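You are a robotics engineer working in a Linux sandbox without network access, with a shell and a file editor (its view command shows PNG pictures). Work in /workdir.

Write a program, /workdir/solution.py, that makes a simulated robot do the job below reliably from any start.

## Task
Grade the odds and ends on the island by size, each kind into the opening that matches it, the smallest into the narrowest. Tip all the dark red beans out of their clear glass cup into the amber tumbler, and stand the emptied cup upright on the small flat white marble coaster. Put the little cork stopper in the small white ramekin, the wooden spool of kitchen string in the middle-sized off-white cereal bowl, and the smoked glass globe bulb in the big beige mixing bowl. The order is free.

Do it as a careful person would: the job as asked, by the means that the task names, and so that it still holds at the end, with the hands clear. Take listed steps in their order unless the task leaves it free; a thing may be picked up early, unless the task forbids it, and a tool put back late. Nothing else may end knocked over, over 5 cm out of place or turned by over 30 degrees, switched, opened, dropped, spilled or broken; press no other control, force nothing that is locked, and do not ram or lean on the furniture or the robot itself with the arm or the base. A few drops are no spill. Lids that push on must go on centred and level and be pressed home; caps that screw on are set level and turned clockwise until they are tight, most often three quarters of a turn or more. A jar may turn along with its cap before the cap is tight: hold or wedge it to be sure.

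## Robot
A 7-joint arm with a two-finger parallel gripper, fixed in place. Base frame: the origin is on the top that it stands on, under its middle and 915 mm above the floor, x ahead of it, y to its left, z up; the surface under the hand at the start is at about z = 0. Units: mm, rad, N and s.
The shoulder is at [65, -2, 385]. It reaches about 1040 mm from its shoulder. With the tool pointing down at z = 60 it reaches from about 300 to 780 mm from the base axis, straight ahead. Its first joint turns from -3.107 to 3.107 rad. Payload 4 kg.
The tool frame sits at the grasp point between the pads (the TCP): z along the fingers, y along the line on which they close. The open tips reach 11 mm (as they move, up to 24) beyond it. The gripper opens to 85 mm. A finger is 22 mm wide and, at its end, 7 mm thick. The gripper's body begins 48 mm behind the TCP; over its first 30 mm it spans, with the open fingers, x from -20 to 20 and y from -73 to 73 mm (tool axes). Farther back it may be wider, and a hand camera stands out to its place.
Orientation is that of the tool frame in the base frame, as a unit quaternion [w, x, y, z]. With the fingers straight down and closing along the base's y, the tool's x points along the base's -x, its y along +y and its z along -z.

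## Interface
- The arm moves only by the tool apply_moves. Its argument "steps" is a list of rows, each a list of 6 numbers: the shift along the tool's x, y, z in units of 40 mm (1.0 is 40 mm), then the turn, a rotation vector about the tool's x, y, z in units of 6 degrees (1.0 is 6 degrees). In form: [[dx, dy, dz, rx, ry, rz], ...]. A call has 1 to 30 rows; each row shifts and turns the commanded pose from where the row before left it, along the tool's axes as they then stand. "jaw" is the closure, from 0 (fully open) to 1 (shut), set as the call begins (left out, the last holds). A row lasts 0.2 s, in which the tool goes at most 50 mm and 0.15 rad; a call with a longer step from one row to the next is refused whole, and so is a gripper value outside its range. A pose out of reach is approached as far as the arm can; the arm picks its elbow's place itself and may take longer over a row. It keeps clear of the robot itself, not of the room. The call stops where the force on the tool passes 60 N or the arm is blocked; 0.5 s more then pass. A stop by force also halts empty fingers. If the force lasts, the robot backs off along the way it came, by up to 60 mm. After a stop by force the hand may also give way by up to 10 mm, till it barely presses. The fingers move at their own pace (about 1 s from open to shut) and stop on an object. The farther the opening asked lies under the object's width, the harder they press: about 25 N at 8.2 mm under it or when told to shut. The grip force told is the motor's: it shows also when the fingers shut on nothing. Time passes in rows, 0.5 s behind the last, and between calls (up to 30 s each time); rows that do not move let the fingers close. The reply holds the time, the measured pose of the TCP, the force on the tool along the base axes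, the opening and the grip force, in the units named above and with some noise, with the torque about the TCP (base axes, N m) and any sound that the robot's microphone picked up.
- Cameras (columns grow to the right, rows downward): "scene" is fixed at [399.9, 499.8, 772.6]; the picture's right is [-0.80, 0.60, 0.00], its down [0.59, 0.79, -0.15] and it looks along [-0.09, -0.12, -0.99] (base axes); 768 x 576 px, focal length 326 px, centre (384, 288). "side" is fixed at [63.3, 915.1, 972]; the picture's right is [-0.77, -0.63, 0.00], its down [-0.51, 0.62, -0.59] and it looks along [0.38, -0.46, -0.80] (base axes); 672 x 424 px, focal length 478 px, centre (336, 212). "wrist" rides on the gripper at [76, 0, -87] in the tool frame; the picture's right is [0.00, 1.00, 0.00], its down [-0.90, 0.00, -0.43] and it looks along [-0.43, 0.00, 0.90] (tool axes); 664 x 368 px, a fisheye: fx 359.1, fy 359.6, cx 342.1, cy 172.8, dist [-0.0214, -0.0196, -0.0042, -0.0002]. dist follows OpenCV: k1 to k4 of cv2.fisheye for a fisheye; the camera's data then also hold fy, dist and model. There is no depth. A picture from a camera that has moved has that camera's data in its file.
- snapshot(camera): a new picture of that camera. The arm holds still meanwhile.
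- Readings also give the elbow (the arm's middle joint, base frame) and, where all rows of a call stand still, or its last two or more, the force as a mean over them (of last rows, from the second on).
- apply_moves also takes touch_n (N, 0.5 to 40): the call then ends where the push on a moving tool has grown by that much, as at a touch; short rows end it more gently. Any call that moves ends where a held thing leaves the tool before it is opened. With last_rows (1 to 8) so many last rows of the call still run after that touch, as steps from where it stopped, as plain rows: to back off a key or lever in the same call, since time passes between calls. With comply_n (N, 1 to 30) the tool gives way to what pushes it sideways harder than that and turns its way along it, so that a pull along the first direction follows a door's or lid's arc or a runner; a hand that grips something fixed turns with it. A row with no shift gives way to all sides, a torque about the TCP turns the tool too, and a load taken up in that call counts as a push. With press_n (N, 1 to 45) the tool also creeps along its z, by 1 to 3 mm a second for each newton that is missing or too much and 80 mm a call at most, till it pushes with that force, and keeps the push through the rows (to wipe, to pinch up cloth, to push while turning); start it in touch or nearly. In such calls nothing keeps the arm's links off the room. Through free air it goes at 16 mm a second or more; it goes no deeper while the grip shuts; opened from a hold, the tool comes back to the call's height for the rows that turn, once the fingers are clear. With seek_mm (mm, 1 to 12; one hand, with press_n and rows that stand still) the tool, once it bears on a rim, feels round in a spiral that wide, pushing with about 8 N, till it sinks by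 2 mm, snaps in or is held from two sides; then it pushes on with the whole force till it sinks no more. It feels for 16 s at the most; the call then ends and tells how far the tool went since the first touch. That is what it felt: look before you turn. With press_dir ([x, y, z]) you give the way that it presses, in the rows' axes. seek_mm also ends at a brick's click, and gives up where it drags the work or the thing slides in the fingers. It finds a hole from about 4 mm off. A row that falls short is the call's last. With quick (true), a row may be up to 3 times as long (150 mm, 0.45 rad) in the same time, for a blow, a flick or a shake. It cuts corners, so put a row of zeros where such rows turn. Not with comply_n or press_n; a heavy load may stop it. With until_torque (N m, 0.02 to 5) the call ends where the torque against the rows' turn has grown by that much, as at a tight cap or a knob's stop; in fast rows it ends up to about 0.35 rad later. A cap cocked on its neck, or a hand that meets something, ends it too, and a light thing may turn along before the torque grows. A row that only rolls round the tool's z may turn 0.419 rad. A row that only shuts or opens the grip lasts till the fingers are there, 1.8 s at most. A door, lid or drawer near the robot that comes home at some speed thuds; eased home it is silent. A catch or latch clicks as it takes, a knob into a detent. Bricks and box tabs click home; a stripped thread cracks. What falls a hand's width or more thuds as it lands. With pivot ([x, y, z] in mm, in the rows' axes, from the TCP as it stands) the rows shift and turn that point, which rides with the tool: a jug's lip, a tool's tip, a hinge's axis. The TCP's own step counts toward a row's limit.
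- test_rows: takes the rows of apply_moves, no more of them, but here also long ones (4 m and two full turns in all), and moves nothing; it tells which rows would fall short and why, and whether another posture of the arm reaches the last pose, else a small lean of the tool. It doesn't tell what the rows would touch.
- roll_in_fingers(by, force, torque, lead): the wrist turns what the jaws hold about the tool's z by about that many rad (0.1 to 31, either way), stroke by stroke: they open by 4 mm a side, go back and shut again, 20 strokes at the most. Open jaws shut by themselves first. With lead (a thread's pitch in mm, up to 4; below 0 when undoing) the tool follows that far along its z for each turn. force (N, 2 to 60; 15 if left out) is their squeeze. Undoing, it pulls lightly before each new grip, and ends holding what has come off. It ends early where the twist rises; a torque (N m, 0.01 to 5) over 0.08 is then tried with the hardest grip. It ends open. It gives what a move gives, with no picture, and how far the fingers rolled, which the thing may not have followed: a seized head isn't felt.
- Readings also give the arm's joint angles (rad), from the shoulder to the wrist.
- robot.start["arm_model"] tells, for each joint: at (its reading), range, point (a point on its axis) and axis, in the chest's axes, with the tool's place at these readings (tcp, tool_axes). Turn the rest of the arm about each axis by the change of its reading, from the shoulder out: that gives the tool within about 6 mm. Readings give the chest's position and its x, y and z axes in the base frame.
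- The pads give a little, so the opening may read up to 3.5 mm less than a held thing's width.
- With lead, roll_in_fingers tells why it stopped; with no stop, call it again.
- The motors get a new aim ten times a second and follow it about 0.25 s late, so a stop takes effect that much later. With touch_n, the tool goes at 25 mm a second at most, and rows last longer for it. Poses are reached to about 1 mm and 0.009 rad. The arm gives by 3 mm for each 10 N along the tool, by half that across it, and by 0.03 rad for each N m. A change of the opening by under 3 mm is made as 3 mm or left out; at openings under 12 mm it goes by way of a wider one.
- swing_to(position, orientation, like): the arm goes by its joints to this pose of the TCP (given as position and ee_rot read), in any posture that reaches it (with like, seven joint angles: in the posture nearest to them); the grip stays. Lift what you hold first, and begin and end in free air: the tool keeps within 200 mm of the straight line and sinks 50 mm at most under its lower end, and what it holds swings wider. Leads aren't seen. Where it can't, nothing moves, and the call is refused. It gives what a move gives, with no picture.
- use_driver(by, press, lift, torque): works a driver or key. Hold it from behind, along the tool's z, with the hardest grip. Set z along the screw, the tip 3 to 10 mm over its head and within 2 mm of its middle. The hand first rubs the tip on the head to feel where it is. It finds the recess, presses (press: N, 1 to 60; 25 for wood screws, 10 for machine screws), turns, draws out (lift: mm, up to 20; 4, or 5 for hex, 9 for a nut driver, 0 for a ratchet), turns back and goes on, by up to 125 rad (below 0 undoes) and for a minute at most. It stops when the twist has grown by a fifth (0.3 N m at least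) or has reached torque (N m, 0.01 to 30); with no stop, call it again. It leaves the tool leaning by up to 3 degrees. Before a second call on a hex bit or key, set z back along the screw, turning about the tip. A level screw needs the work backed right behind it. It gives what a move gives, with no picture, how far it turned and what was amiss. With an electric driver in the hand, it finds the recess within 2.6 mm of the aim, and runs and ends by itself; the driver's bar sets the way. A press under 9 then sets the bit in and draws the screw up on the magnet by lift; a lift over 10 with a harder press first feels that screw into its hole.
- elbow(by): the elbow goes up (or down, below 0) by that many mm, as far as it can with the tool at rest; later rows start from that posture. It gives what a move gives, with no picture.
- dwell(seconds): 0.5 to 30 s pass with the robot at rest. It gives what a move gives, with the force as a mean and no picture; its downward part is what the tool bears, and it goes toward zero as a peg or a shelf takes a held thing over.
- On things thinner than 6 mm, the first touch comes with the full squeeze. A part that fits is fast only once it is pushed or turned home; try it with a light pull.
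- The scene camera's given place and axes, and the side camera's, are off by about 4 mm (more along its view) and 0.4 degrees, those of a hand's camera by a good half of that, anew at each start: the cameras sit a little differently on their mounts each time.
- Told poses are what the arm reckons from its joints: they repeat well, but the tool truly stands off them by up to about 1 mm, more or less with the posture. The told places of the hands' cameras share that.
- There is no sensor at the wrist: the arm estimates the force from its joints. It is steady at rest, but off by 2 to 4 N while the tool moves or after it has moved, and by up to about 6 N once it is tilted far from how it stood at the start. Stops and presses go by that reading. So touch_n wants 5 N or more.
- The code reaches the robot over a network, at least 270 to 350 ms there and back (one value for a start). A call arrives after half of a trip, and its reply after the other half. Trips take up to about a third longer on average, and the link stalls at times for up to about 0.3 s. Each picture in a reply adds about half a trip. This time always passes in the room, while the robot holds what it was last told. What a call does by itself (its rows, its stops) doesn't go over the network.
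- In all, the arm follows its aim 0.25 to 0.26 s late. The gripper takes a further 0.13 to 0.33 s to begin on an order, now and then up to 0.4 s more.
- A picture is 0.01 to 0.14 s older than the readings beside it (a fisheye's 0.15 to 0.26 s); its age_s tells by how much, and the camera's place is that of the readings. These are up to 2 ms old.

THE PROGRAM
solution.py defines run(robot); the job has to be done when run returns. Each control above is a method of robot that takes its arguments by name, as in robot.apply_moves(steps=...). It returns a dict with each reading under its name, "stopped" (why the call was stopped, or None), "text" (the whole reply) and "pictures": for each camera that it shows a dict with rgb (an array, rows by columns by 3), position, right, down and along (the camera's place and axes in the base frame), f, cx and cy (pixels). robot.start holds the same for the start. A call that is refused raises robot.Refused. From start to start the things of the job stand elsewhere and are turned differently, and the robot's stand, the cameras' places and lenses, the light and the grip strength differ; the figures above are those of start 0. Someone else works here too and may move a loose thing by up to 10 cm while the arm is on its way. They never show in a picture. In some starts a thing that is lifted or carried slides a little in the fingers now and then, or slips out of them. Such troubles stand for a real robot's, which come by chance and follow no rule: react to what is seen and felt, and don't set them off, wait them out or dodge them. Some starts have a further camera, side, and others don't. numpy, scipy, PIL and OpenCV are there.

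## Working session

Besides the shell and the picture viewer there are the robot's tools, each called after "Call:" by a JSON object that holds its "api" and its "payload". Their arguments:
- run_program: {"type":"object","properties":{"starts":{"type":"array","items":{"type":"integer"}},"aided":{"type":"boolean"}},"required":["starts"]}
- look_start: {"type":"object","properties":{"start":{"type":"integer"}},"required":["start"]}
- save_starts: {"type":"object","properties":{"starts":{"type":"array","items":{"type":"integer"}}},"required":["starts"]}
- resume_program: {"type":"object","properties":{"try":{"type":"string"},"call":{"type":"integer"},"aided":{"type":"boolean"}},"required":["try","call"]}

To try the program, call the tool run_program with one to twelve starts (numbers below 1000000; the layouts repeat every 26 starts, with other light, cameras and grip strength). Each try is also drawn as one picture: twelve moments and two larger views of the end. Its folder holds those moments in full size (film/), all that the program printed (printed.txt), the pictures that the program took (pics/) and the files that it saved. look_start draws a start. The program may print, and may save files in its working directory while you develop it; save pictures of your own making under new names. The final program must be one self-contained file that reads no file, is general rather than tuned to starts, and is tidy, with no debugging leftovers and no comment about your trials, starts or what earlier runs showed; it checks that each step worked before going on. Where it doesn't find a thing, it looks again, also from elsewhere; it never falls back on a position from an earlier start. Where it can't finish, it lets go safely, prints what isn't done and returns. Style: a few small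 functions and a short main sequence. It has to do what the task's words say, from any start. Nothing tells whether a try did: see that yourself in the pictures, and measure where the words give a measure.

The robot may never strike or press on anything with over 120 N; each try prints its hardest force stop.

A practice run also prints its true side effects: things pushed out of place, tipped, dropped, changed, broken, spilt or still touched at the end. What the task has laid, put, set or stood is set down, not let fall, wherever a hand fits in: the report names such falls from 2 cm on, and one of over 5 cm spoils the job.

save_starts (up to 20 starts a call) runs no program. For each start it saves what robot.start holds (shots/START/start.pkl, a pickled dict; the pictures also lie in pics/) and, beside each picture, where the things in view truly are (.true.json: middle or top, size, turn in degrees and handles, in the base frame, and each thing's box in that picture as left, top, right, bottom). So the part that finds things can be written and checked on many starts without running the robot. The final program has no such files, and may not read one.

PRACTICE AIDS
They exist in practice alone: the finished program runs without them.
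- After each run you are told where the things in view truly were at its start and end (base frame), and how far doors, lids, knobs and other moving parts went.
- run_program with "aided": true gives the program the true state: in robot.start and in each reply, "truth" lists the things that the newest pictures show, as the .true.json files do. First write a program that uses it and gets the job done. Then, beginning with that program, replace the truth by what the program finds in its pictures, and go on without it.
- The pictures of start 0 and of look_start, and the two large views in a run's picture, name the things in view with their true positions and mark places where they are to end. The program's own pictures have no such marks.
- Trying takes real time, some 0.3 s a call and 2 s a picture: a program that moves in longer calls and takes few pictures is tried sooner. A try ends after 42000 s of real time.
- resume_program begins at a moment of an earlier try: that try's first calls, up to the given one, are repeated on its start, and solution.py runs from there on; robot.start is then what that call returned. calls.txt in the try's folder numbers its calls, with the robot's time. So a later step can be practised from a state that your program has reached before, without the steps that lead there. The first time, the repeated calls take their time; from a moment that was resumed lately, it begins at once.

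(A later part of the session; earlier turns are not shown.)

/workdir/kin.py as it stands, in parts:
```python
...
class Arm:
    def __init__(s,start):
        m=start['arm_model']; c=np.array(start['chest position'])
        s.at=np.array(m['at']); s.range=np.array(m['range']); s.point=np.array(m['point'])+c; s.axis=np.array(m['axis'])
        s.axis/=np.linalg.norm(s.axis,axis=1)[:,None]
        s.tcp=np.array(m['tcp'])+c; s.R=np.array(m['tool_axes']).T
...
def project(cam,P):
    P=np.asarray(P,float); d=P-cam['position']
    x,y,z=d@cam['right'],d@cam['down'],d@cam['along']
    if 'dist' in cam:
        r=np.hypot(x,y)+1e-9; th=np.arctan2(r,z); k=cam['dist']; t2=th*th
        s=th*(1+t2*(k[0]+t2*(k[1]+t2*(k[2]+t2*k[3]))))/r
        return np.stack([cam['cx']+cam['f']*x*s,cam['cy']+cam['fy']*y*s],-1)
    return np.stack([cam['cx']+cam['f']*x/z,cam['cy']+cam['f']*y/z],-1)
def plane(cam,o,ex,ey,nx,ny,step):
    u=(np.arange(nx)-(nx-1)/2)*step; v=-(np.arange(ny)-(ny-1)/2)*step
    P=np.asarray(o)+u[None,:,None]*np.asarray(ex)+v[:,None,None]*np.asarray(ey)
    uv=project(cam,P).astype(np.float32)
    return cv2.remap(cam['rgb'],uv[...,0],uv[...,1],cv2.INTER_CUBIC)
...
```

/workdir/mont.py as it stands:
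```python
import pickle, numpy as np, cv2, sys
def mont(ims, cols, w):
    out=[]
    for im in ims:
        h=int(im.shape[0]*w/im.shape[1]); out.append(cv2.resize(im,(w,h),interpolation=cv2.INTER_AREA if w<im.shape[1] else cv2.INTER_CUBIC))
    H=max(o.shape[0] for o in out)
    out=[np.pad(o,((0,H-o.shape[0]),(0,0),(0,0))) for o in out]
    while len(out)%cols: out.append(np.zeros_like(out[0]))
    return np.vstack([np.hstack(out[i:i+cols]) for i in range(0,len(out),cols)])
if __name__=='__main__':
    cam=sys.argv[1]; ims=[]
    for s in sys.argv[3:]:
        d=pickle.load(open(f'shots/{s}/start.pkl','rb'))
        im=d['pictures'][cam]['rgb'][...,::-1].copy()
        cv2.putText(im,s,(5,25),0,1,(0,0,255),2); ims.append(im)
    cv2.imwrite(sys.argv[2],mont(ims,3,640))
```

View /workdir/v/a.png

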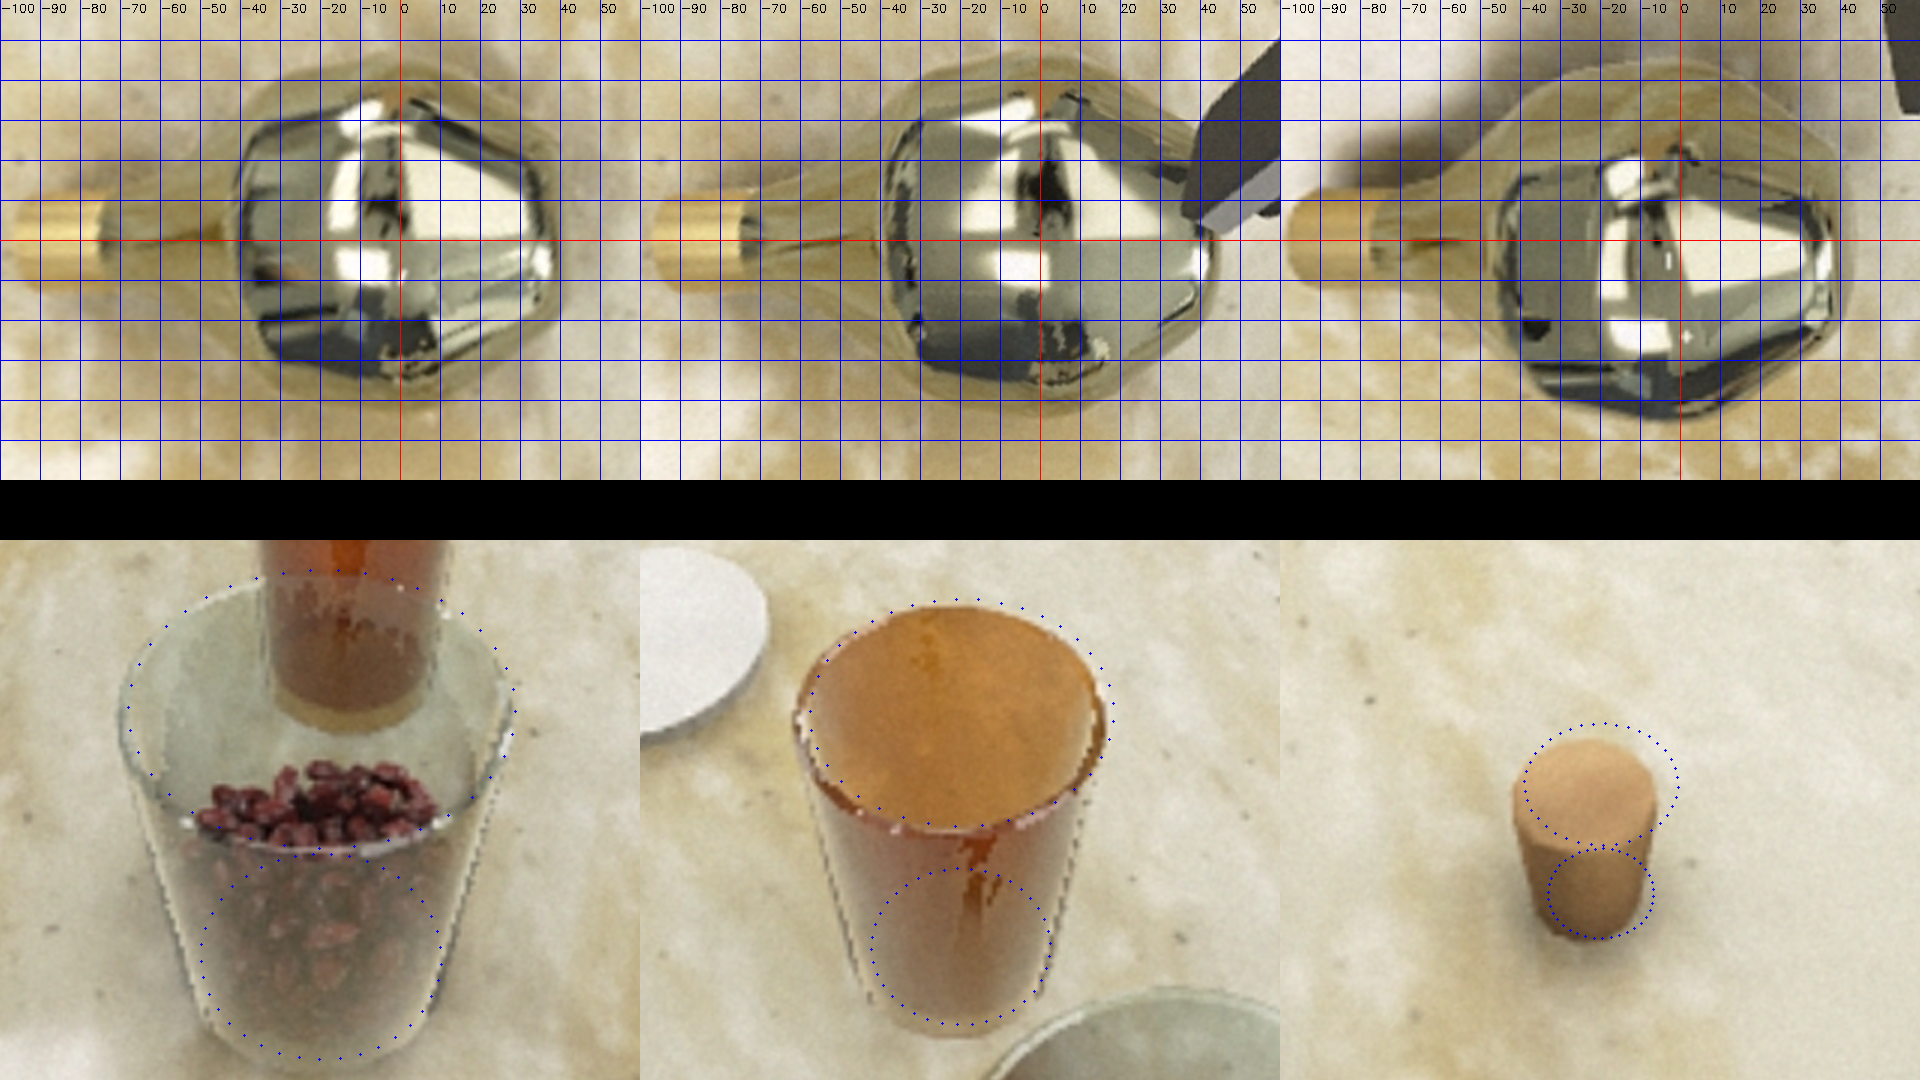

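```bash
cd /workdir; python3 -c "
import pickle,cv2,numpy as np
from mont import mont
from kin import *
ims=[]
for s in (0,9,18,21,6,11):
    d=pickle.load(open(f'shots/{s}/start.pkl','rb'))
    im=plane(d['pictures']['scene'],(500,250,0),(1,0,0),(0,1,0),560,720,2.5)[...,::-1].copy()
    f=lambda x,y:(int(280+(x-500)/2.5),int(360-(y-250)/2.5))
    for r in (200,400,600,800,1000): cv2.circle(im,f(60,0),int(r/2.5),(255,0,0),1)
    cv2.line(im,f(60,0),f(1200,0),(255,0,0));cv2.line(im,f(60,-900),f(60,1200),(255,0,0)); cv2.putText(im,str(s),(5,25),0,1,(0,0,255),2)
    ims.append(im)
cv2.imwrite('v/a.png',mont(ims,3,560))"
```

```text
(no output)
```

View /workdir/v/a.png

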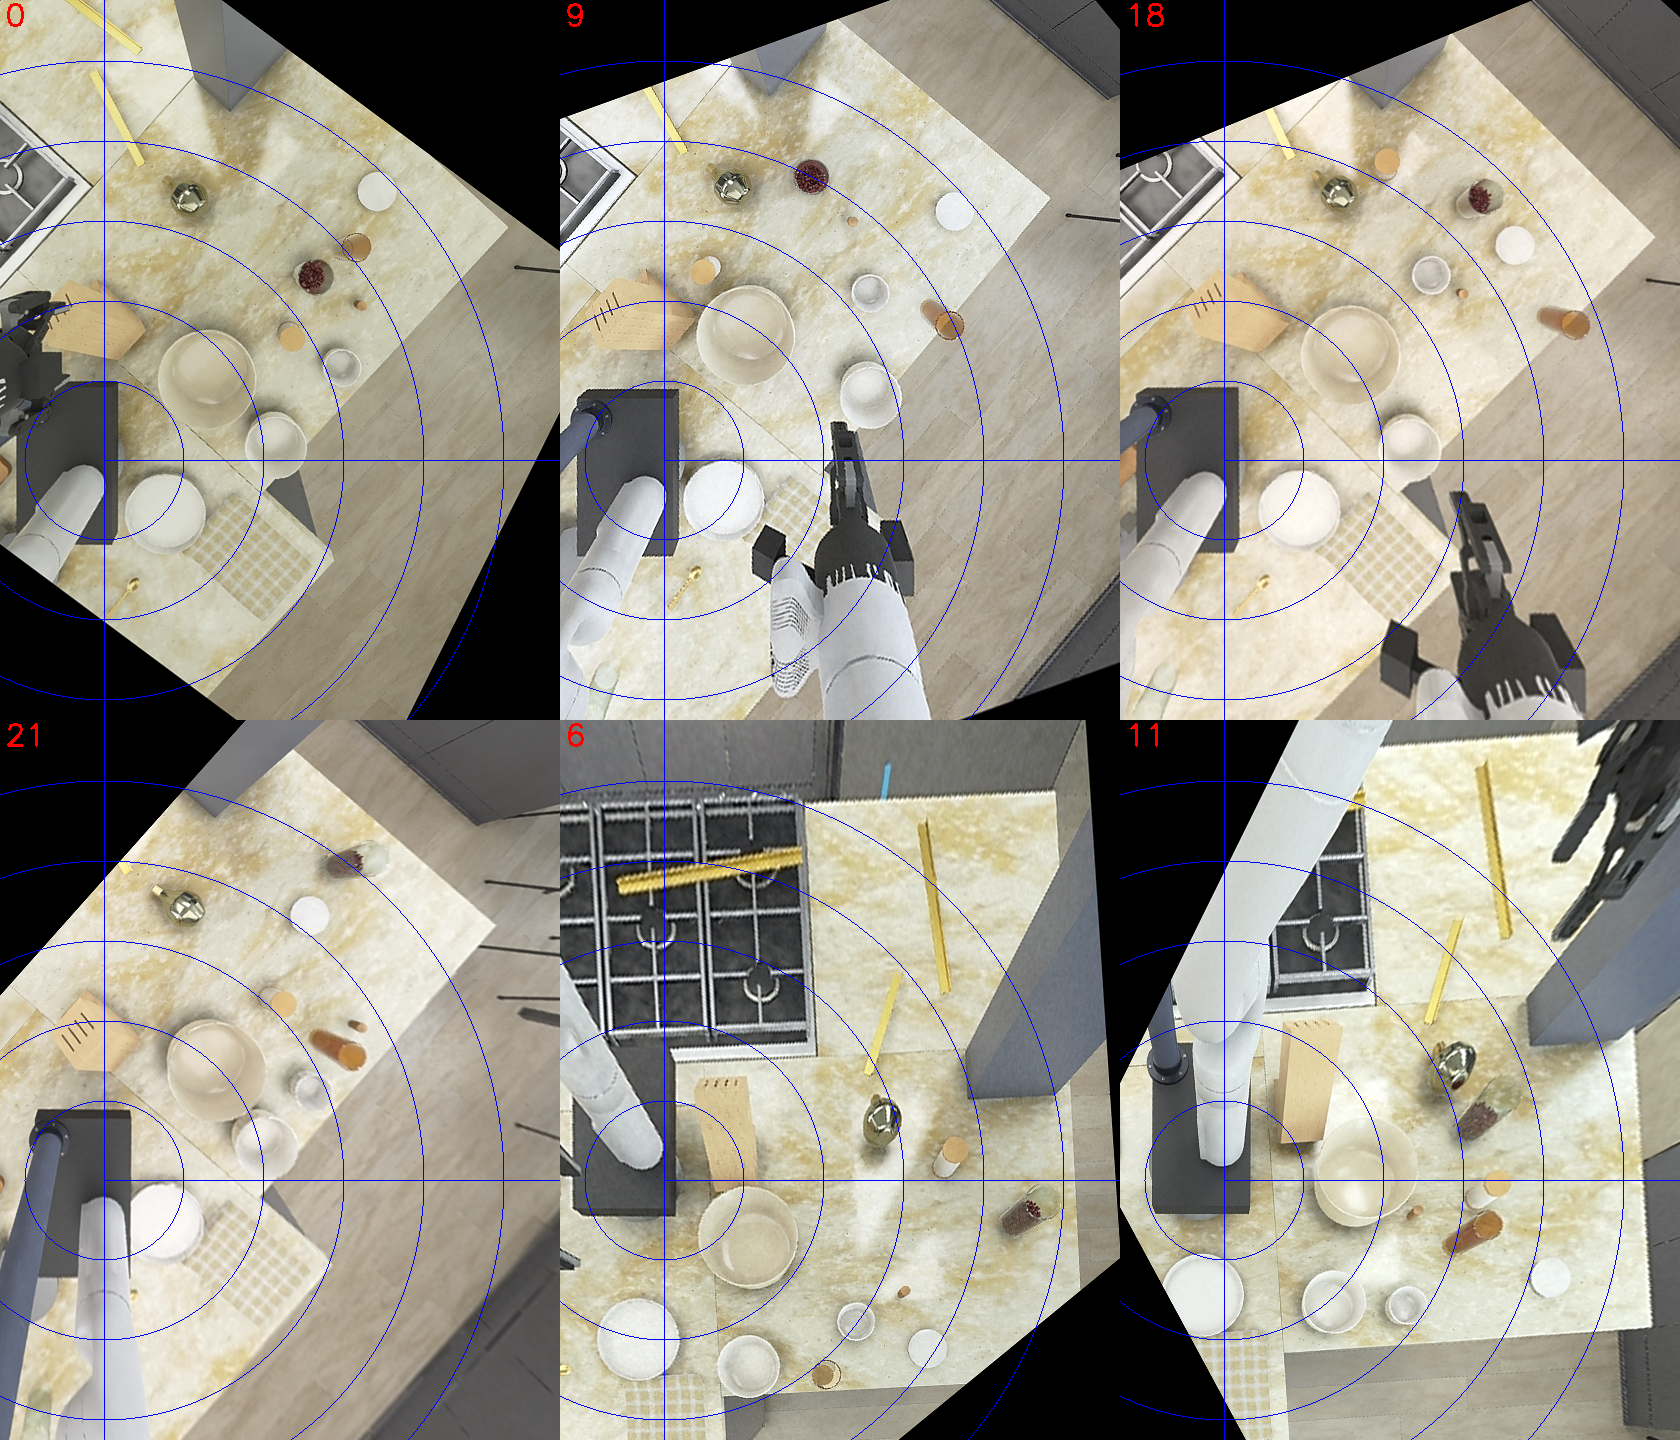

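```bash
cd /workdir; cat > motion.py <<'E'
import numpy as np
from scipy.spatial.transform import Rotation

UP = np.array([0.0, 0.0, 1.0])
deg = np.radians

def turn(axis, angle):
    """Rotation matrices about one axis, for one angle or an array of them."""
    angle = np.asarray(angle, float)
    vectors = angle.reshape(-1, 1) * np.asarray(axis, float)
    return Rotation.from_rotvec(vectors).as_matrix().reshape(angle.shape + (3, 3))

def yaw(angle): return turn((0, 0, 1), angle)
def nod(angle): return turn((0, 1, 0), angle)
def heading(angle): return np.array([np.cos(angle), np.sin(angle), 0.0])
def wrap(angle): return (angle + np.pi) % (2 * np.pi) - np.pi

def aim(bearing, pitch):
    """Tool axes with the fingers along a bearing, dipped by pitch, and the camera on top."""
    return yaw(bearing) @ nod(np.pi / 2 + np.asarray(pitch)) @ yaw(np.pi)

def frame(place, axes=None):
    axes = np.eye(3) if axes is None else axes
    shape = np.broadcast_shapes(np.shape(place)[:-1], axes.shape[:-2])
    pose = np.zeros(shape + (4, 4))
    pose[..., :3, :3], pose[..., :3, 3], pose[..., 3, 3] = axes, place, 1
    return pose

def shifted(pose, by):
    return frame(pose[..., :3, 3] + by, pose[..., :3, :3])

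def carried(pose, points):
    return points @ np.swapaxes(pose[..., :3, :3], -1, -2) + pose[..., None, :3, 3]

def hand_balls(opening):
    half = opening / 2
    tip = 24 - 13 * (opening / 85) ** 3
    side = [(x, half + 3, z, 5) for x in (-7, 7) for z in (tip - 4, tip - 16, tip - 28)]
    side += [(0, half + 10, tip - 45, 14), (0, 0.45 * half + 42, -55, 14), (0, 55, -80, 16), (0, 0.4 * half + 14, -60, 19), (55, 28, -160, 22)]
    middle = [(0, 0, -100, 38), (-40, 0, -110, 26), (80, 0, -97, 25), (55, 0, -160, 22)] + [(0, 0, z, 46) for z in (-150, -195, -240, -280, -315)]
    return np.array(side + [(x, -y, z, r) for x, y, z, r in side] + middle, float)

class Arm:
    def __init__(self, robot):
        self.robot, self.state = robot, robot.start
        model = robot.start["arm_model"]
        points = np.array(model["point"])
        self.shoulder = np.array([*points[0][:2], points[1][2]]) + robot.start["chest position"]
        self.upper, self.fore = np.linalg.norm(points[3] - points[1]), np.linalg.norm(points[5] - points[3])
        self.hand = np.linalg.norm(model["tcp"] - points[5])
        self.limits = np.array(model["range"])

    @property
    def pose(self):
        w, x, y, z = self.state["ee_rot"]
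        return frame(self.state["position"], Rotation.from_quat([x, y, z, w]).as_matrix())

    def bearing(self, place):
        return np.arctan2(place[1] - self.shoulder[1], place[0] - self.shoulder[0])

    def joints(self, pose):
        """Elbow-up joint angles for tool poses, and how far they stay inside their ranges."""
        x, y, z = np.moveaxis(pose[..., :3, 3] - self.hand * pose[..., :3, 2] - self.shoulder, -1, 0)
        out, span = np.hypot(x, y), np.sqrt(x * x + y * y + z * z)
        bend = np.arccos(np.clip((span ** 2 - self.upper ** 2 - self.fore ** 2) / (2 * self.upper * self.fore), -1, 1))
        swivel = np.arctan2(y, x)
        lean = np.arctan2(out, z) - np.arctan2(self.fore * np.sin(bend), self.upper + self.fore * np.cos(bend))
        wrist = np.swapaxes(yaw(swivel) @ nod(lean + bend), -1, -2) @ pose[..., :3, :3] @ yaw(np.pi)
        sign = np.where(wrist[..., 0, 2] < 0, -1, 1)
        twist = -np.arctan2(sign * wrist[..., 1, 2], sign * wrist[..., 0, 2])
        flex = sign * np.arccos(np.clip(wrist[..., 2, 2], -1, 1))
        roll = -np.arctan2(sign * wrist[..., 2, 1], -sign * wrist[..., 2, 0])
        angles = np.stack([swivel, lean, 0 * lean, bend, twist, flex, roll], -1)
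        slack = np.minimum(angles - self.limits[:, 0], self.limits[:, 1] - angles).min(-1)
        return angles, np.minimum(slack, (out - 120) / 300)

    def forward(self, angles):
        q = np.moveaxis(angles, -1, 0)
        upper = yaw(q[0]) @ nod(q[1])
        fore = upper @ yaw(-q[2]) @ nod(q[3])
        hand = fore @ yaw(-q[4]) @ nod(q[5]) @ yaw(np.pi - q[6])
        elbow = self.shoulder + self.upper * upper[..., 2]
        return frame(elbow + self.fore * fore[..., 2] + self.hand * hand[..., 2], hand), elbow

    def clearance(self, angles, balls, obstacles):
        pose, elbow = self.forward(angles)
        wrist = pose[..., :3, 3] - self.hand * pose[..., :3, 2]
        links = np.stack([wrist + k * (elbow - wrist) for k in np.linspace(0.2, 1, 5)], -2)
        points = np.concatenate([carried(pose, balls[:, :3]), links], -2)
        radii = np.r_[balls[:, 3], [52] * 5]
        gap = (points[..., 2] - radii).min(-1) + 15
        for x, y, inner, outer, top in obstacles:
            out = np.hypot(points[..., 0] - x, points[..., 1] - y)
            across, above = np.maximum(out - outer, inner - out), points[..., 2] - top
            away = np.hypot(np.maximum(across, 0), np.maximum(above, 0)) + np.minimum(np.maximum(across, above), 0)
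            gap = np.minimum(gap, (away - radii).min(-1))
        return gap

    def merit(self, paths, balls, obstacles):
        """Score of each path (paths x steps x 4 x 4); below zero it is unsafe or out of reach."""
        angles, slack = self.joints(paths)
        gap = self.clearance(angles, balls, obstacles).min(-1)
        slack = slack.min(-1)
        score = np.minimum(np.minimum(gap, 15 + 0.25 * (gap - 15)), np.minimum(200 * (slack - 0.04), 20 + 10 * slack))
        return np.minimum(score, 22)

    def swing(self, pose):
        angles, _ = self.joints(pose)
        x, y, z, w = Rotation.from_matrix(pose[:3, :3]).as_quat()
        self.state = self.robot.swing_to(position=pose[:3, 3].tolist(), orientation=[float(v) for v in (w, x, y, z)], like=angles.tolist())
        return not self.state["stopped"]

    def glide(self, poses, step=30, twist=0.1, **options):
        rows, here = [], self.pose
        for goal in np.reshape(poses, (-1, 4, 4)):
            shift = goal[:3, 3] - here[:3, 3]
            spin = Rotation.from_matrix(here[:3, :3].T @ goal[:3, :3]).as_rotvec()
            count = int(np.ceil(max(np.linalg.norm(shift) / step, np.linalg.norm(spin) / twist, 1e-6)))
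            for k in range(count):
                axes = here[:3, :3] @ turn(spin, k / count)
                rows.append([*(shift @ axes / count / 40).tolist(), *(np.degrees(spin) / count / 6).tolist()])
            here = goal
        for first in range(0, len(rows), 30):
            self.state = self.robot.apply_moves(steps=rows[first:first + 30], **options)
            if self.state["stopped"]:
                return False
        return True

    def jaws(self, opening):
        self.state = self.robot.apply_moves(steps=[[0.0] * 6] * 2, jaw=float(np.clip(1 - opening / 85, 0, 1)))
        return self.state["opening"]
E
cat > pourplan.py <<'E'
from motion import *
def cup_balls(grip):
    pts=np.array([(0,0,z) for z in (36,65)]+[(30*np.cos(a),30*np.sin(a),z) for a in np.arange(8)*np.pi/4 for z in (8,92)],float)
    return np.c_[carried(grip,pts),[37,38]+[9]*16]
def pour_path(tumbler,grip,side,toward,tilts,short=11,gap=5):
    """grip: cup pose in tool frame. side: bearing of the lip in the cup's frame; toward: bearing of the pour"""
    tilts=np.asarray(tilts,float)
    axes=yaw(toward)@nod(tilts)@yaw(-side)
    rise=gap+np.maximum((31-short)/np.tan(tilts),-2)
    lip=np.array([*tumbler[:2],100])-short*heading(toward)+rise[:,None]*UP
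    cup=frame(lip-axes@(39*heading(side)+100*UP),axes)
    return cup@np.linalg.inv(grip)
def cup_grip(pitch,h=45):
    return np.linalg.inv(frame([-2,0,h],aim(0,pitch)))
SIZES={'bean cup':(0,39,100),'amber tumbler':(0,31,100),'marble coaster':(0,48,8),'cork stopper':(0,13,34),'ramekin':(33,45,41),'kitchen string spool':(0,30,60),'cereal bowl':(56,72,61),'mixing bowl':(88,110,91),'smoked globe bulb':(0,60,90),'slotted wooden block':(0,105,170)}
def obst(T,skip=()): return [(*T[n]['centre'][:2],*SIZES[n]) for n in T if n in SIZES and n not in skip]
def plan_cup(arm,T,skip=(),verbose=False):
    cup=np.array(T['bean cup']['centre'],float); tum=np.array(T['amber tumbler']['centre'],float); co=np.array(T['marble coaster']['centre'],float)
    ob=obst(T,('bean cup',)+skip); res=[]
    offs=deg(np.arange(-90,91,7.5))
    for pitch in deg(np.arange(15,41,5)):
        g=cup_grip(pitch); out=[]
        for c,z in ((cup,0),(co,8)):
            P=frame([c[0],c[1],z],yaw(arm.bearing(c)+offs))@np.linalg.inv(g)
            paths=np.stack([P,P@frame([0,0,-35]),P@frame([0,0,-70]),shifted(P,120*UP)],1)
            m=arm.merit(paths,hand_balls(85),ob)-2*np.abs(offs); k=m.argmax(); out.append((m[k],offs[k],P[k]))
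        opts=[(s*side,arm.bearing(tum)+o+s*side) for s in (1,-1) for side in deg([45,60,75,90]) for o in offs]
        paths=np.array([pour_path(tum,g,s,t,deg([45,70,90,110,130])) for s,t in opts])
        m=np.minimum(arm.merit(paths,hand_balls(74),ob),arm.merit(paths,cup_balls(g),obst(T,('bean cup','amber tumbler')+skip)))-np.array([2*abs(wrap(t-s-arm.bearing(tum))) for s,t in opts])
        k=m.argmax(); 
        res.append((min(out[0][0],out[1][0],m[k])+.1*(out[0][0]+out[1][0]+m[k]),pitch,out[0],out[1],(m[k],)+opts[k]))
    best=max(res,key=lambda r:r[0])
    if verbose:
        _,p,a,b,c=best; print('pitch %.0f grasp %.1f off %.0f place %.1f off %.0f pour %.1f side %.0f off %.0f'%(np.degrees(p),a[0],np.degrees(a[1]),b[0],np.degrees(b[1]),c[0],np.degrees(c[1]),np.degrees(wrap(c[2]-c[1]-arm.bearing(tum)))), [round(r[0]) for r in res])
    return best
if __name__=='__main__':
    import pickle,json,glob,time,types
    for s in range(26):
        d=pickle.load(open(f'shots/{s}/start.pkl','rb')); T={}
        for f in glob.glob(f'shots/{s}/pics/*.true.json'):
            for t in json.load(open(f))['things']: T[t['name']]=t
        arm=Arm(types.SimpleNamespace(start=d)); t=time.time()
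        if s==0: print(arm.forward(np.array(d['joint angles']))[0].round(2),arm.joints(arm.pose))
        print(s,end=' '); plan_cup(arm,T,('cork stopper','kitchen string spool','smoked globe bulb'),True)
    print(time.time()-t)
E
python3 pourplan.py
```

```text
[[ -1.    -0.    -0.   165.28]
 [ -0.     1.     0.   387.34]
 [  0.     0.    -1.   372.55]
 [  0.     0.     0.     1.  ]] (array([ 1.30736040e+00,  2.52813631e-01,  0.00000000e+00,  1.67571349e+00,
       -5.58461459e-04,  1.21113511e+00,  1.83642830e+00]), np.float64(0.8309048903302862))
0 pitch 40 grasp 21.9 off 0 place 16.3 off -15 pour 14.9 side -45 off -45 [-4, -3, 0, 9, 17, 20]
1 pitch 40 grasp 22.0 off 0 place 18.8 off 0 pour 14.9 side -45 off -45 [20, 20, 20, 20, 20, 20]
2 pitch 40 grasp 22.0 off 0 place 18.8 off 0 pour 15.2 side 45 off 38 [20, 20, 20, 21, 21, 21]
3 pitch 40 grasp 20.3 off -45 place 18.8 off 0 pour 16.0 side 45 off 15 [20, 21, 21, 21, 21, 21]
4 pitch 35 grasp 22.0 off 0 place 18.8 off 0 pour 16.0 side 45 off 7 [21, 21, 22, 21, 22, 22]
5 pitch 25 grasp 22.0 off 0 place 18.9 off 0 pour 9.8 side 60 off 90 [14, 14, 15, 14, 14, 11]
6 pitch 35 grasp 22.0 off 0 place 18.8 off 0 pour 16.0 side -45 off -7 [21, 21, 22, 21, 22, 22]
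7 pitch 35 grasp 22.0 off 0 place 18.8 off 0 pour 16.0 side -45 off -7 [21, 21, 22, 21, 22, 22]
8 pitch 35 grasp 22.0 off 0 place 18.8 off 0 pour 16.3 side -45 off 0 [20, 21, 22, 22, 22, 22]
9 pitch 35 grasp 22.0 off 0 place 18.8 off 0 pour 15.2 side 45 off 30 [20, 20, 21, 21, 21, 21]
10 pitch 35 grasp 21.7 off -7 place 18.8 off 0 pour 15.5 side 45 off 22 [20, 21, 21, 21, 21, 21]
11 pitch 40 grasp 22.0 off 0 place 18.8 off 0 pour 16.0 side -45 off -15 [21, 21, 21, 22, 22, 22]
12 pitch 15 grasp 14.3 off -82 place 18.6 off 7 pour 10.9 side 60 off 22 [15, 14, 14, 14, 12, 9]
13 pitch 30 grasp 22.0 off 0 place 18.9 off 0 pour 15.6 side -45 off -15 [20, 21, 21, 21, 21, 21]
14 pitch 30 grasp 22.0 off 0 place 18.9 off 0 pour 14.8 side 45 off -7 [13, 14, 18, 20, 20, 20]
15 pitch 40 grasp 20.2 off -53 place 17.7 off 30 pour 16.0 side 45 off 15 [21, 21, 21, 21, 21, 21]
16 pitch 40 grasp 22.0 off 0 place 18.8 off 0 pour 15.7 side -45 off -22 [21, 21, 21, 21, 21, 21]
17 pitch 35 grasp 22.0 off 0 place 18.8 off 0 pour 14.5 side 45 off 52 [19, 19, 20, 20, 20, 19]
18 pitch 35 grasp 21.5 off -15 place 18.8 off 0 pour 14.5 side 45 off 52 [19, 19, 20, 20, 20, 19]
19 pitch 40 grasp 17.9 off 60 place 18.8 off 0 pour 15.2 side -45 off -38 [18, 20, 20, 20, 20, 20]
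20 pitch 25 grasp 21.2 off -22 place 5.1 off -38 pour 14.9 side 45 off 30 [3, 2, 9, 1, 1, 5]
21 pitch 30 grasp 19.1 off 0 place 18.9 off 0 pour 15.8 side -45 off -7 [4, 16, 21, 21, -13, -13]
22 pitch 25 grasp 22.0 off 0 place 18.9 off 0 pour 10.0 side -75 off -15 [14, 15, 15, 15, 13, 10]
23 pitch 30 grasp 14.6 off 90 place 18.9 off 0 pour 14.8 side 45 off 38 [-4, 4, 17, 19, 19, 19]
24 pitch 40 grasp -11.3 off 22 place 18.8 off 0 pour 15.2 side 45 off 37 [-16, -16, -16, -16, -16, -9]
25 pitch 40 grasp 21.9 off 0 place 18.8 off 0 pour 15.5 side -45 off -30 [20, 21, 21, 21, 21, 21]
0.1297285556793213
```

```bash
cd /workdir; cat > ov.py <<'E'
import pickle,cv2,numpy as np,types
from mont import mont
from kin import project
from motion import *
ims=[]
for s,cam in [(2,'scene'),(9,'scene'),(0,'scene'),(5,'side')]:
    d=pickle.load(open(f'shots/{s}/start.pkl','rb')); c=d['pictures'][cam]
    arm=Arm(types.SimpleNamespace(start=d)); B=hand_balls(85); P=carried(arm.pose,B[:,:3])
    im=cv2.resize(np.uint8(255*(c['rgb'][...,::-1]/255.)**.6),None,fx=3,fy=3,interpolation=cv2.INTER_CUBIC)
    for p,r in zip(P,B[:,3]):
        u=project(c,p)*3+1; cv2.circle(im,tuple(np.int32(u)),int(3*r*c['f']/((p-c['position'])@c['along'])),(0,0,255),1)
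    u=np.int32(project(c,carried(arm.pose,np.array([[0,0,-100.]]))[0])*3); im=np.pad(im,((400,400),(400,400),(0,0)))
    ims.append(im[u[1]+100:u[1]+700,u[0]+160:u[0]+640])
cv2.imwrite('v/a.png',mont(ims,4,480))
E
python3 ov.py
```

```text
(no output)
```

View /workdir/v/a.png

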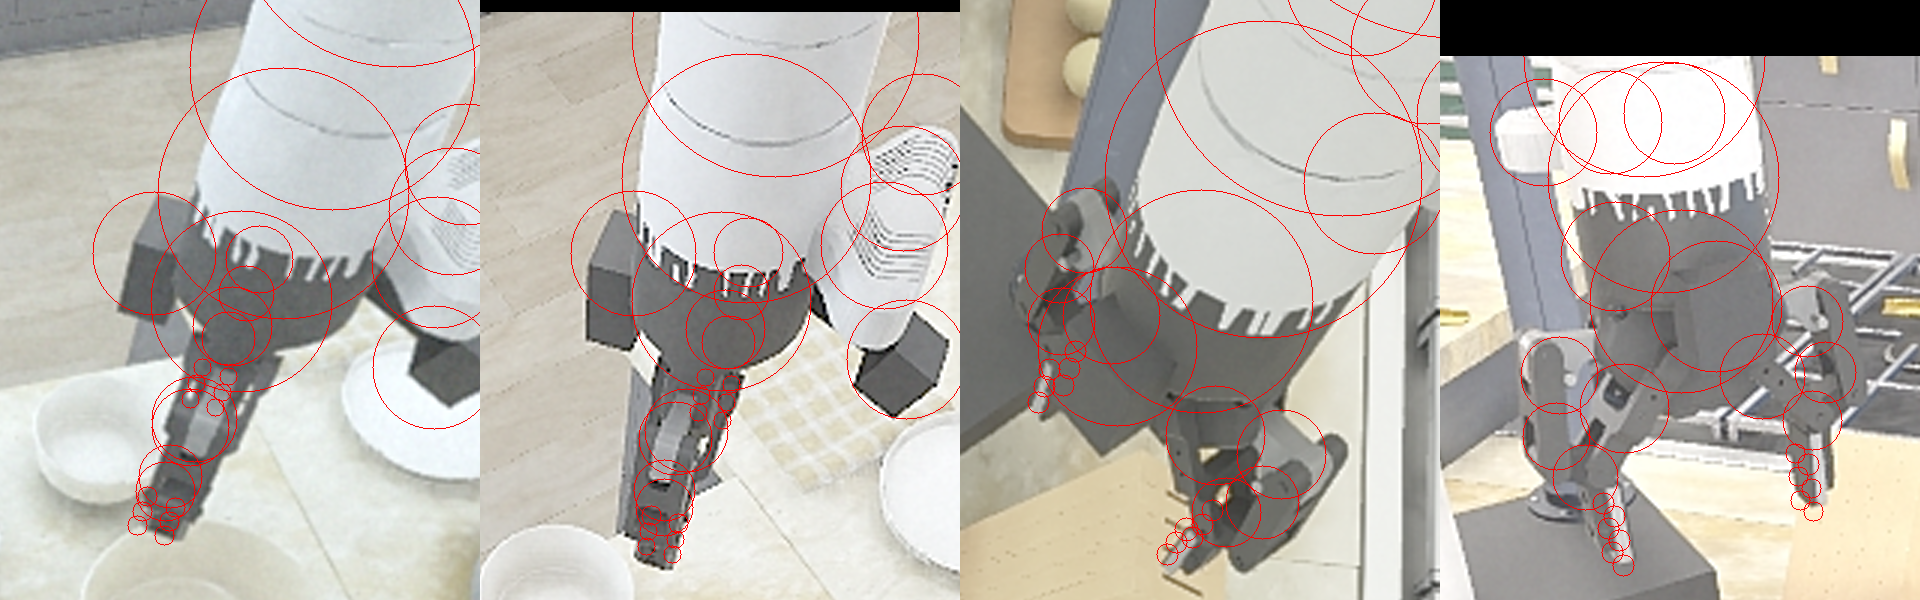

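```bash
cd /workdir; python3 - <<'E'
s=open('motion.py').read()
s=s.replace("(55, 28, -160, 22)]","(55, 28, -160, 22), (-43, 9, -93, 12), (-43, 9, -114, 12)]")
s=s.replace("middle = [(0, 0, -100, 38), (-40, 0, -110, 26), (80, 0, -97, 25), (55, 0, -160, 22)] + [(0, 0, z, 46) for z in (-150, -195, -240, -280, -315)]",
"middle = [(0, 0, -105, 38), (80, 0, -94, 23), (55, 0, -160, 22), (0, 0, -285, 48), (0, 0, -315, 52)] + [(0, 0, z, 41) for z in range(-135, -260, -30)]")
open('motion.py','w').write(s)
s=open('pourplan.py').read()
s=s.replace("""    for pitch in deg(np.arange(15,41,5)):
        g=cup_grip(pitch); out=[]""","""    for pitch,h,pen in GRIPS:
        pitch=deg(pitch); g=cup_grip(pitch,h); out=[]""")
s=s.replace("+.1*(out[0][0]+out[1][0]+m[k]),pitch,","+.1*(out[0][0]+out[1][0]+m[k])-pen,(pitch,h),")
s=s.replace("np.degrees(p),a[0]","np.degrees(p[0]),a[0]")
s=s.replace("def plan_cup","GRIPS=[(15,48,1),(20,48,.5),(25,48,0),(30,48,0),(35,55,1),(40,60,2),(45,65,3),(50,70,4),(55,75,5)]\ndef plan_cup")
open('pourplan.py','w').write(s)
E
python3 pourplan.py | tail -27
cat > solution.py <<'E'
import sys,os,pickle,time
sys.path.insert(0,'/workdir')
from pourplan import *
def run(robot):
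    T={t['name']:t for t in robot.start['truth']}
    arm=Arm(robot); shots=[]
    def log(tag,goal=None):
        s=arm.state; e=''
        if goal is not None: e=str((arm.pose[:3,3]-goal[:3,3]).round(1))+str(Rotation.from_matrix(arm.pose[:3,:3]@goal[:3,:3].T).as_rotvec().round(3))
        print(tag,s['t'],s['stopped'],e,'F',s['force'],'open',s['opening'],s['grip_force'],np.round(s['joint angles'],2),[l for l in s['text'].split('\n') if 'sound' in l or 'heard' in l])
    def shot(n,cams=('wrist',)):
        for c in cams:
            r=robot.snapshot(camera=c); shots.append((n,c,r))
    _,(pitch,h),a,b,c=plan_cup(arm,T,verbose=True)
    g=cup_grip(pitch,h); G=a[2]; P=b[2]; tum=T['amber tumbler']['centre']
    pre=G@frame([0,0,-70])
    arm.swing(shifted(pre,130*UP)); log('hover'); shot('hover')
    arm.glide(pre); log('pre',pre); shot('pre')
    arm.glide(G,step=12); log('at',G); shot('at')
    arm.jaws(62); log('shut',G); shot('shut')
    arm.glide(shifted(G,140*UP),step=20); log('lift',shifted(G,140*UP)); shot('lift')
    path=lambda t:pour_path(tum,g,c[1],c[2],deg(t))
    up=path([1e-3])[0]; up[2,3]=G[2,3]+140
    arm.swing(up); log('over',up); shot('over')
    s45=path([45])[0]
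    arm.glide(shifted(s45,60*UP),twist=.08); log('45'); shot('45')
    arm.glide(path([45,55,65]),step=12,twist=.04); log('65',path([65])[0]); shot('65',('wrist','side'))
    for t0 in range(65,125,10):
        pp=path(np.arange(t0+.5,t0+10.1,.5)); arm.glide(pp); log(t0+10,pp[-1]); shot(t0+10,('wrist','side'))
    arm.glide([shifted(pp[-1],20*UP),shifted(path([90])[0],50*UP),shifted(s45,60*UP),up]); log('back'); shot('back')
    arm.swing(shifted(P,130*UP)); log('coaster'); shot('coaster')
    arm.glide(shifted(P,10*UP),step=20); log('down',shifted(P,10*UP)); shot('down')
    arm.glide(shifted(P,-6*UP),step=1.5,touch_n=6); log('touch',P)
    arm.jaws(85); log('open',P); shot('open')
    arm.glide([P@frame([0,0,-70]),shifted(P@frame([0,0,-70]),100*UP)],step=20); log('away'); shot('away',('wrist','scene'))
    pickle.dump(shots,open('shots.pkl','wb'))
E
```

```text
0 pitch 35 grasp 22.0 off 0 place 15.8 off -15 pour 12.3 side -45 off -38 [-5, -4, 2, 12, 16, 13, 9, -18, -19]
1 pitch 25 grasp 21.7 off -7 place 18.4 off 38 pour 14.4 side -45 off -30 [18, 19, 20, 20, 17, 13, 8, 5, -19]
2 pitch 30 grasp 22.0 off 0 place 19.1 off -15 pour 14.5 side -45 off -30 [18, 19, 20, 20, 17, 13, 10, 5, 4]
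3 pitch 25 grasp 19.9 off -60 place 19.7 off 0 pour 15.4 side -45 off 0 [19, 20, 21, 21, 18, 14, 10, 7, 5]
4 pitch 25 grasp 22.0 off 0 place 19.7 off 0 pour 15.4 side 45 off 0 [20, 20, 21, 21, 18, 14, 10, 7, 5]
5 pitch 30 grasp 22.0 off 0 place 19.6 off 0 pour 9.1 side 45 off -7 [14, 14, 13, 14, 13, 10, 9, 2, -11]
6 pitch 25 grasp 22.0 off 0 place 19.2 off -15 pour 15.4 side -45 off 0 [20, 20, 21, 21, 18, 14, 10, 7, 5]
7 pitch 25 grasp 22.0 off 0 place 19.7 off 0 pour 15.4 side 45 off 0 [20, 20, 21, 21, 18, 14, 10, 7, 5]
8 pitch 30 grasp 22.0 off 0 place 19.6 off 0 pour 15.6 side -45 off 0 [19, 20, 21, 21, 18, 14, 11, 7, 5]
9 pitch 25 grasp 21.5 off -15 place 19.7 off 0 pour 14.6 side 45 off 22 [19, 20, 20, 20, 17, 13, -17, -18, -20]
10 pitch 25 grasp 21.5 off -15 place 19.7 off 0 pour 14.9 side 45 off 15 [19, 20, 21, 20, 17, 14, 10, 7, 5]
11 pitch 30 grasp 20.4 off -45 place 19.1 off 15 pour 15.6 side 45 off 0 [19, 20, 21, 21, 18, 14, 10, 7, 5]
12 pitch 15 grasp 15.8 off -82 place 19.3 off 15 pour 8.8 side -60 off -22 [12, 11, 12, 12, 6, 1, -15, -16, -17]
13 pitch 30 grasp 22.0 off 0 place 19.6 off 0 pour 15.1 side 45 off 15 [19, 20, 21, 21, 17, 14, 10, 7, 5]
14 pitch 30 grasp 22.0 off 0 place 19.6 off 0 pour 14.8 side 45 off -7 [10, 13, 20, 20, 17, 12, 5, 3, 1]
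15 pitch 25 grasp 20.2 off -53 place 18.6 off 30 pour 15.4 side -45 off 0 [19, 20, 21, 21, 17, 14, 10, 7, 5]
16 pitch 30 grasp 22.0 off 0 place 19.6 off 0 pour 15.1 side 45 off 15 [19, 20, 20, 21, 17, 14, 10, 7, 5]
17 pitch 25 grasp 21.7 off -7 place 19.7 off 0 pour 13.8 side 45 off 45 [18, 19, 19, 19, 16, 6, 2, -2, -20]
18 pitch 25 grasp 21.2 off -22 place 19.7 off 0 pour 13.8 side -45 off -45 [18, 19, 19, 19, 16, 2, 2, -2, -4]
19 pitch 30 grasp 16.5 off 53 place 19.6 off 0 pour 14.8 side -45 off -22 [17, 19, 20, 20, 17, 13, 10, -18, -19]
20 pitch 40 grasp 22.0 off 0 place 7.6 off -7 pour 9.7 side 45 off 45 [2, 7, 9, 1, 6, 10, 9, 5, 3]
21 pitch 30 grasp 20.6 off 0 place 19.6 off 0 pour 15.3 side -45 off -7 [14, 20, 21, 21, 4, -15, -16, -18, -19]
22 pitch 20 grasp 21.9 off 0 place 19.8 off 0 pour 8.6 side -60 off -45 [11, 13, 13, 12, 6, 1, -2, -19, -24]
23 pitch 30 grasp 14.6 off 90 place 19.6 off 0 pour 14.3 side 45 off 38 [3, 15, 19, 19, 16, 11, 8, 4, 3]
24 pitch 45 grasp 6.1 off 30 place 22.0 off 0 pour 7.4 side -45 off -45 [-17, -16, -16, -16, -10, -1, 7, 4, 3]
25 pitch 30 grasp 22.0 off 0 place 19.6 off 0 pour 14.8 side 45 off 22 [19, 20, 20, 20, 17, 14, 10, 7, 5]
0.19194364547729492
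```

Call:
{"api": "run_program", "payload": {"starts": [1,3], "aided": true}}

```text
start 1: the program ran to its end; ended at 90 s after 47 calls; force stops 0; side effects: none; picture: runs/005_start1/film.png
truly, at the start (base frame, mm): bean cup middle [769.0, 582.0, 50.0], turned 96.0 degrees; amber tumbler middle [770.0, 396.0, 50.0], turned 23.0 degrees; marble coaster middle [592.0, 457.0, 4.0], turned 174.0 degrees; cork stopper middle [704.0, 182.0, 17.0], turned -29.0 degrees; ramekin middle [641.0, 83.0, 20.0], turned -154.0 degrees; kitchen string spool middle [542.0, 652.0, 30.0], turned -137.0 degrees; cereal bowl middle [492.0, -52.0, 30.0], turned 160.0 degrees; smoked globe bulb middle [396.0, 580.0, 44.0], turned -41.0 degrees; mixing bowl middle [385.0, 233.0, 45.0], turned -51.0 degrees; slotted wooden block middle [163.0, 315.0, 85.0], turned -51.0 degrees
truly, at the end (base frame, mm): bean cup middle [589.0, 457.0, 58.0], turned 149.0 degrees; amber tumbler middle [770.0, 396.0, 50.0], turned 23.0 degrees; marble coaster middle [592.0, 457.0, 4.0], turned 174.0 degrees; cork stopper middle [704.0, 182.0, 17.0], turned -29.0 degrees; ramekin middle [641.0, 83.0, 20.0], turned -154.0 degrees; kitchen string spool middle [542.0, 652.0, 30.0], turned -137.0 degrees; cereal bowl middle [492.0, -52.0, 30.0], turned 160.0 degrees; smoked globe bulb middle [396.0, 580.0, 44.0], turned -41.0 degrees; mixing bowl middle [385.0, 233.0, 45.0], turned -51.0 degrees; slotted wooden block middle [163.0, 315.0, 85.0], turned -51.0 degrees
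02  0.003] F [-0.3, -0.6, 0.6] open 85.2 0.0 [ 0.75  1.36 -0.03  1.24 -0.34 -0.61  0.22] []
at 11.2 None [0.2 0.1 0. ][ 0.001  0.003 -0.005] F [-1.3, 0.6, 0.9] open 85.2 0.1 [ 0.76  1.52  0.04  0.85 -0.46 -0.39  0.3 ] []
shut 13.7 None [ 0.5 -0.5  0.3][ 0.001  0.003 -0.005] F [-0.8, 1.0, 1.3] open 75.2 40.4 [ 0.76  1.52  0.04  0.86 -0.46 -0.39  0.3 ] []
lift 16.4 None [ 0.7 -0.2  3.4][-0.001  0.007 -0.003] F [-0.8, 1.6, -0.6] open 75.2 40.6 [ 0.79  1.23  0.12  1.03 -0.54 -0.26  0.34] []
over 20.6 None [-0.3 -0.3  0.4][-0.     0.001  0.   ] F [0.1, 1.2, -2.1] open 75.2 40.7 [ 0.84  1.14  0.01  1.3  -1.31 -0.78  0.76] []
45 23.9 None  F [-1.4, 1.7, -1.6] open 75.2 40.3 [ 0.41  1.05 -0.43  1.27 -1.83 -0.35  1.16] []
65 28.2 None [ 0.3 -0.9 -1.3][ 0.001 -0.003 -0.005] F [-1.7, 1.0, -1.7] open 75.2 40.9 [ 0.13  1.28 -0.83  1.18 -2.01 -0.36  1.5 ] []
75 34.0 None [ 0.4 -0.1  0.9][-0.001  0.002  0.001] F [-2.5, 3.4, -1.7] open 75.2 40.6 [ 0.02  1.4  -1.09  1.1  -2.14 -0.49  1.74] []
85 39.9 None [-0.7  0.4 -1. ][-0.004  0.002 -0.001] F [-2.5, 2.3, -1.5] open 75.2 40.4 [-0.04  1.51 -1.26  1.02 -2.24 -0.6   1.89] []
95 45.7 None [-0.1  0.8 -0. ][ 0.008 -0.003 -0.001] F [-1.8, 2.7, -2.8] open 75.2 40.4 [-0.07  1.62 -1.42  0.91 -2.35 -0.72  2.03] []
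105 51.6 None [-0.2  0.6 -0.2][-0.005 -0.     0.002] F [-1.5, 3.2, -0.9] open 75.2 40.9 [-0.06  1.69 -1.54  0.76 -2.44 -0.86  2.13] []
115 57.5 None [ 0.4 -0.1 -0. ][-0.001 -0.004 -0.003] F [-1.4, 1.0, 0.0] open 75.2 41.5 [-0.03  1.76 -1.66  0.6  -2.54 -1.    2.21] []
125 63.3 None [-0.4  1.1 -0.8][ 0.    -0.     0.001] F [-0.5, 1.4, -0.8] open 75.2 40.4 [ 0.04  1.8  -1.76  0.36 -2.64 -1.19  2.27] []
back 69.8 None  F [-1.4, 0.8, -1.8] open 74.4 40.6 [ 0.77  1.15 -0.13  1.28 -1.25 -0.86  0.8 ] []
coaster 79.0 None  F [-0.9, 2.5, 1.2] open 74.4 41.1 [ 0.38  1.04  0.02  1.62  1.26 -0.94 -0.51] []
down 81.5 None [ 0.1  0.3 -0.4][0.008 0.004 0.002] F [-0.9, 1.7, 0.3] open 74.4 40.6 [ 0.35  1.31 -0.01  1.5   1.18 -0.98 -0.33] []
touch 84.2 stopped in row 7: the force on the tool changed by as much as was asked; the commanded pose now lies on the row's line, as far along as the tool got [-0.3  0.9  5.3][0.002 0.005 0.001] F [-1.5, 2.9, 3.3] open 74.4 40.1 [ 0.36  1.32 -0.01  1.5   1.17 -0.97 -0.33] []
open 85.8 None [-0.3  0.9  5.2][ 0.002  0.002 -0.   ] F [-1.6, 3.0, 3.1] open 85.2 0.1 [ 0.36  1.32 -0.01  1.5   1.17 -0.97 -0.33] []
away 88.9 None  F [-1.3, 1.8, 1.5] open 85.2 0.1 [ 0.26  1.01  0.02  1.74  1.31 -1.01 -0.42] []

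start 3: the program crashed; ended at 17 s after 11 calls; force stops 0; side effects: bean cup is still touched; picture: runs/005_start3/film.png
truly, at the start (base frame, mm): bean cup middle [604.0, 269.0, 50.0], turned -120.0 degrees; amber tumbler middle [672.0, 173.0, 50.0], turned 11.0 degrees; marble coaster middle [627.0, 553.0, 4.0], turned -14.0 degrees; cork stopper middle [438.0, 566.0, 17.0], turned 156.0 degrees; ramekin middle [585.0, 101.0, 20.0], turned 145.0 degrees; kitchen string spool middle [502.0, 622.0, 30.0], turned -24.0 degrees; cereal bowl middle [416.0, -40.0, 30.0], turned -70.0 degrees; smoked globe bulb middle [276.0, 604.0, 44.0], turned -36.0 degrees; mixing bowl middle [294.0, 257.0, 45.0], turned -46.0 degrees
truly, at the end (base frame, mm): bean cup middle [603.0, 267.0, 188.0], turned -121.0 degrees; amber tumbler middle [672.0, 173.0, 50.0], turned 11.0 degrees; marble coaster middle [627.0, 553.0, 4.0], turned -14.0 degrees; cork stopper middle [438.0, 566.0, 17.0], turned 156.0 degrees; ramekin middle [585.0, 101.0, 20.0], turned 145.0 degrees; kitchen string spool middle [502.0, 622.0, 30.0], turned -24.0 degrees; cereal bowl middle [416.0, -40.0, 30.0], turned -70.0 degrees; smoked globe bulb middle [276.0, 604.0, 44.0], turned -36.0 degrees; mixing bowl middle [294.0, 257.0, 45.0], turned -46.0 degrees
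pitch 25 grasp 19.9 off -60 place 19.7 off 0 pour 15.4 side -45 off 0 [19, 20, 21, 21, 18, 14, 10, 7, 5]
hover 5.7 None  F [-4.0, 0.8, 0.5] open 85.1 0.0 [ 1.08  1.02  0.03  1.55  1.24  1.23 -2.53] []
pre 8.1 None [0.2 0.1 0. ][ 0.    -0.002  0.001] F [-2.9, 0.7, 0.9] open 85.1 0.1 [ 1.09  1.3   0.05  1.45  1.29  1.17 -2.7 ] []
at 10.7 None [ 0.7 -0.8  0.1][-0.002  0.001  0.002] F [-5.3, 0.6, 1.1] open 85.1 0.1 [ 1.    1.36  0.1   1.41  1.36  1.07 -2.72] []
shut 12.9 None [0.3 0.3 0.8][ 0.001 -0.001  0.005] F [-2.7, 3.6, 2.1] open 74.4 31.6 [ 1.    1.36  0.1   1.41  1.36  1.07 -2.72] []
lift 15.7 None [-0.2 -0.9 -0.9][ 0.001  0.005 -0.004] F [-3.5, 1.7, -3.1] open 74.4 31.7 [ 0.99  1.06  0.08  1.55  1.32  1.12 -2.55] []
Traceback (most recent call last):
  File "solution.py", line 24, in run
    arm.swing(up); log('over',up); shot('over')
    ~~~~~~~~~^^^^
  File "/workdir/motion.py", line 110, in swing
    self.state = self.robot.swing_to(position=pose[:3, 3].tolist(), orientation=[float(v) for v in (w, x, y, z)], like=angles.tolist())
                 ~~~~~~~~~~~~~~~~~~~^^^^^^^^^^^^^^^^^^^^^^^^^^^^^^^^^^^^^^^^^^^^^^^^^^^^^^^^^^^^^^^^^^^^^^^^^^^^^^^^^^^^^^^^^^^^^^^^^^^
Refused: it found no way there; nothing moved
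```

```bash
cd /workdir; cat > sh.py <<'E'
import pickle,cv2,sys,numpy as np
from mont import mont
S=pickle.load(open(f'runs/{sys.argv[1]}/shots.pkl','rb'))
ims=[]
for n,c,r in S:
    if c==sys.argv[2] and (len(sys.argv)<4 or str(n) in sys.argv[3:]):
        im=r['pictures'][c]['rgb'][...,::-1].copy(); cv2.putText(im,str(n),(5,25),0,1,(0,0,255),2); ims.append(im)
cv2.imwrite('v/a.png',mont(ims,4,500))
E
python3 sh.py 005_start1 wrist
```

```text
(no output)
```

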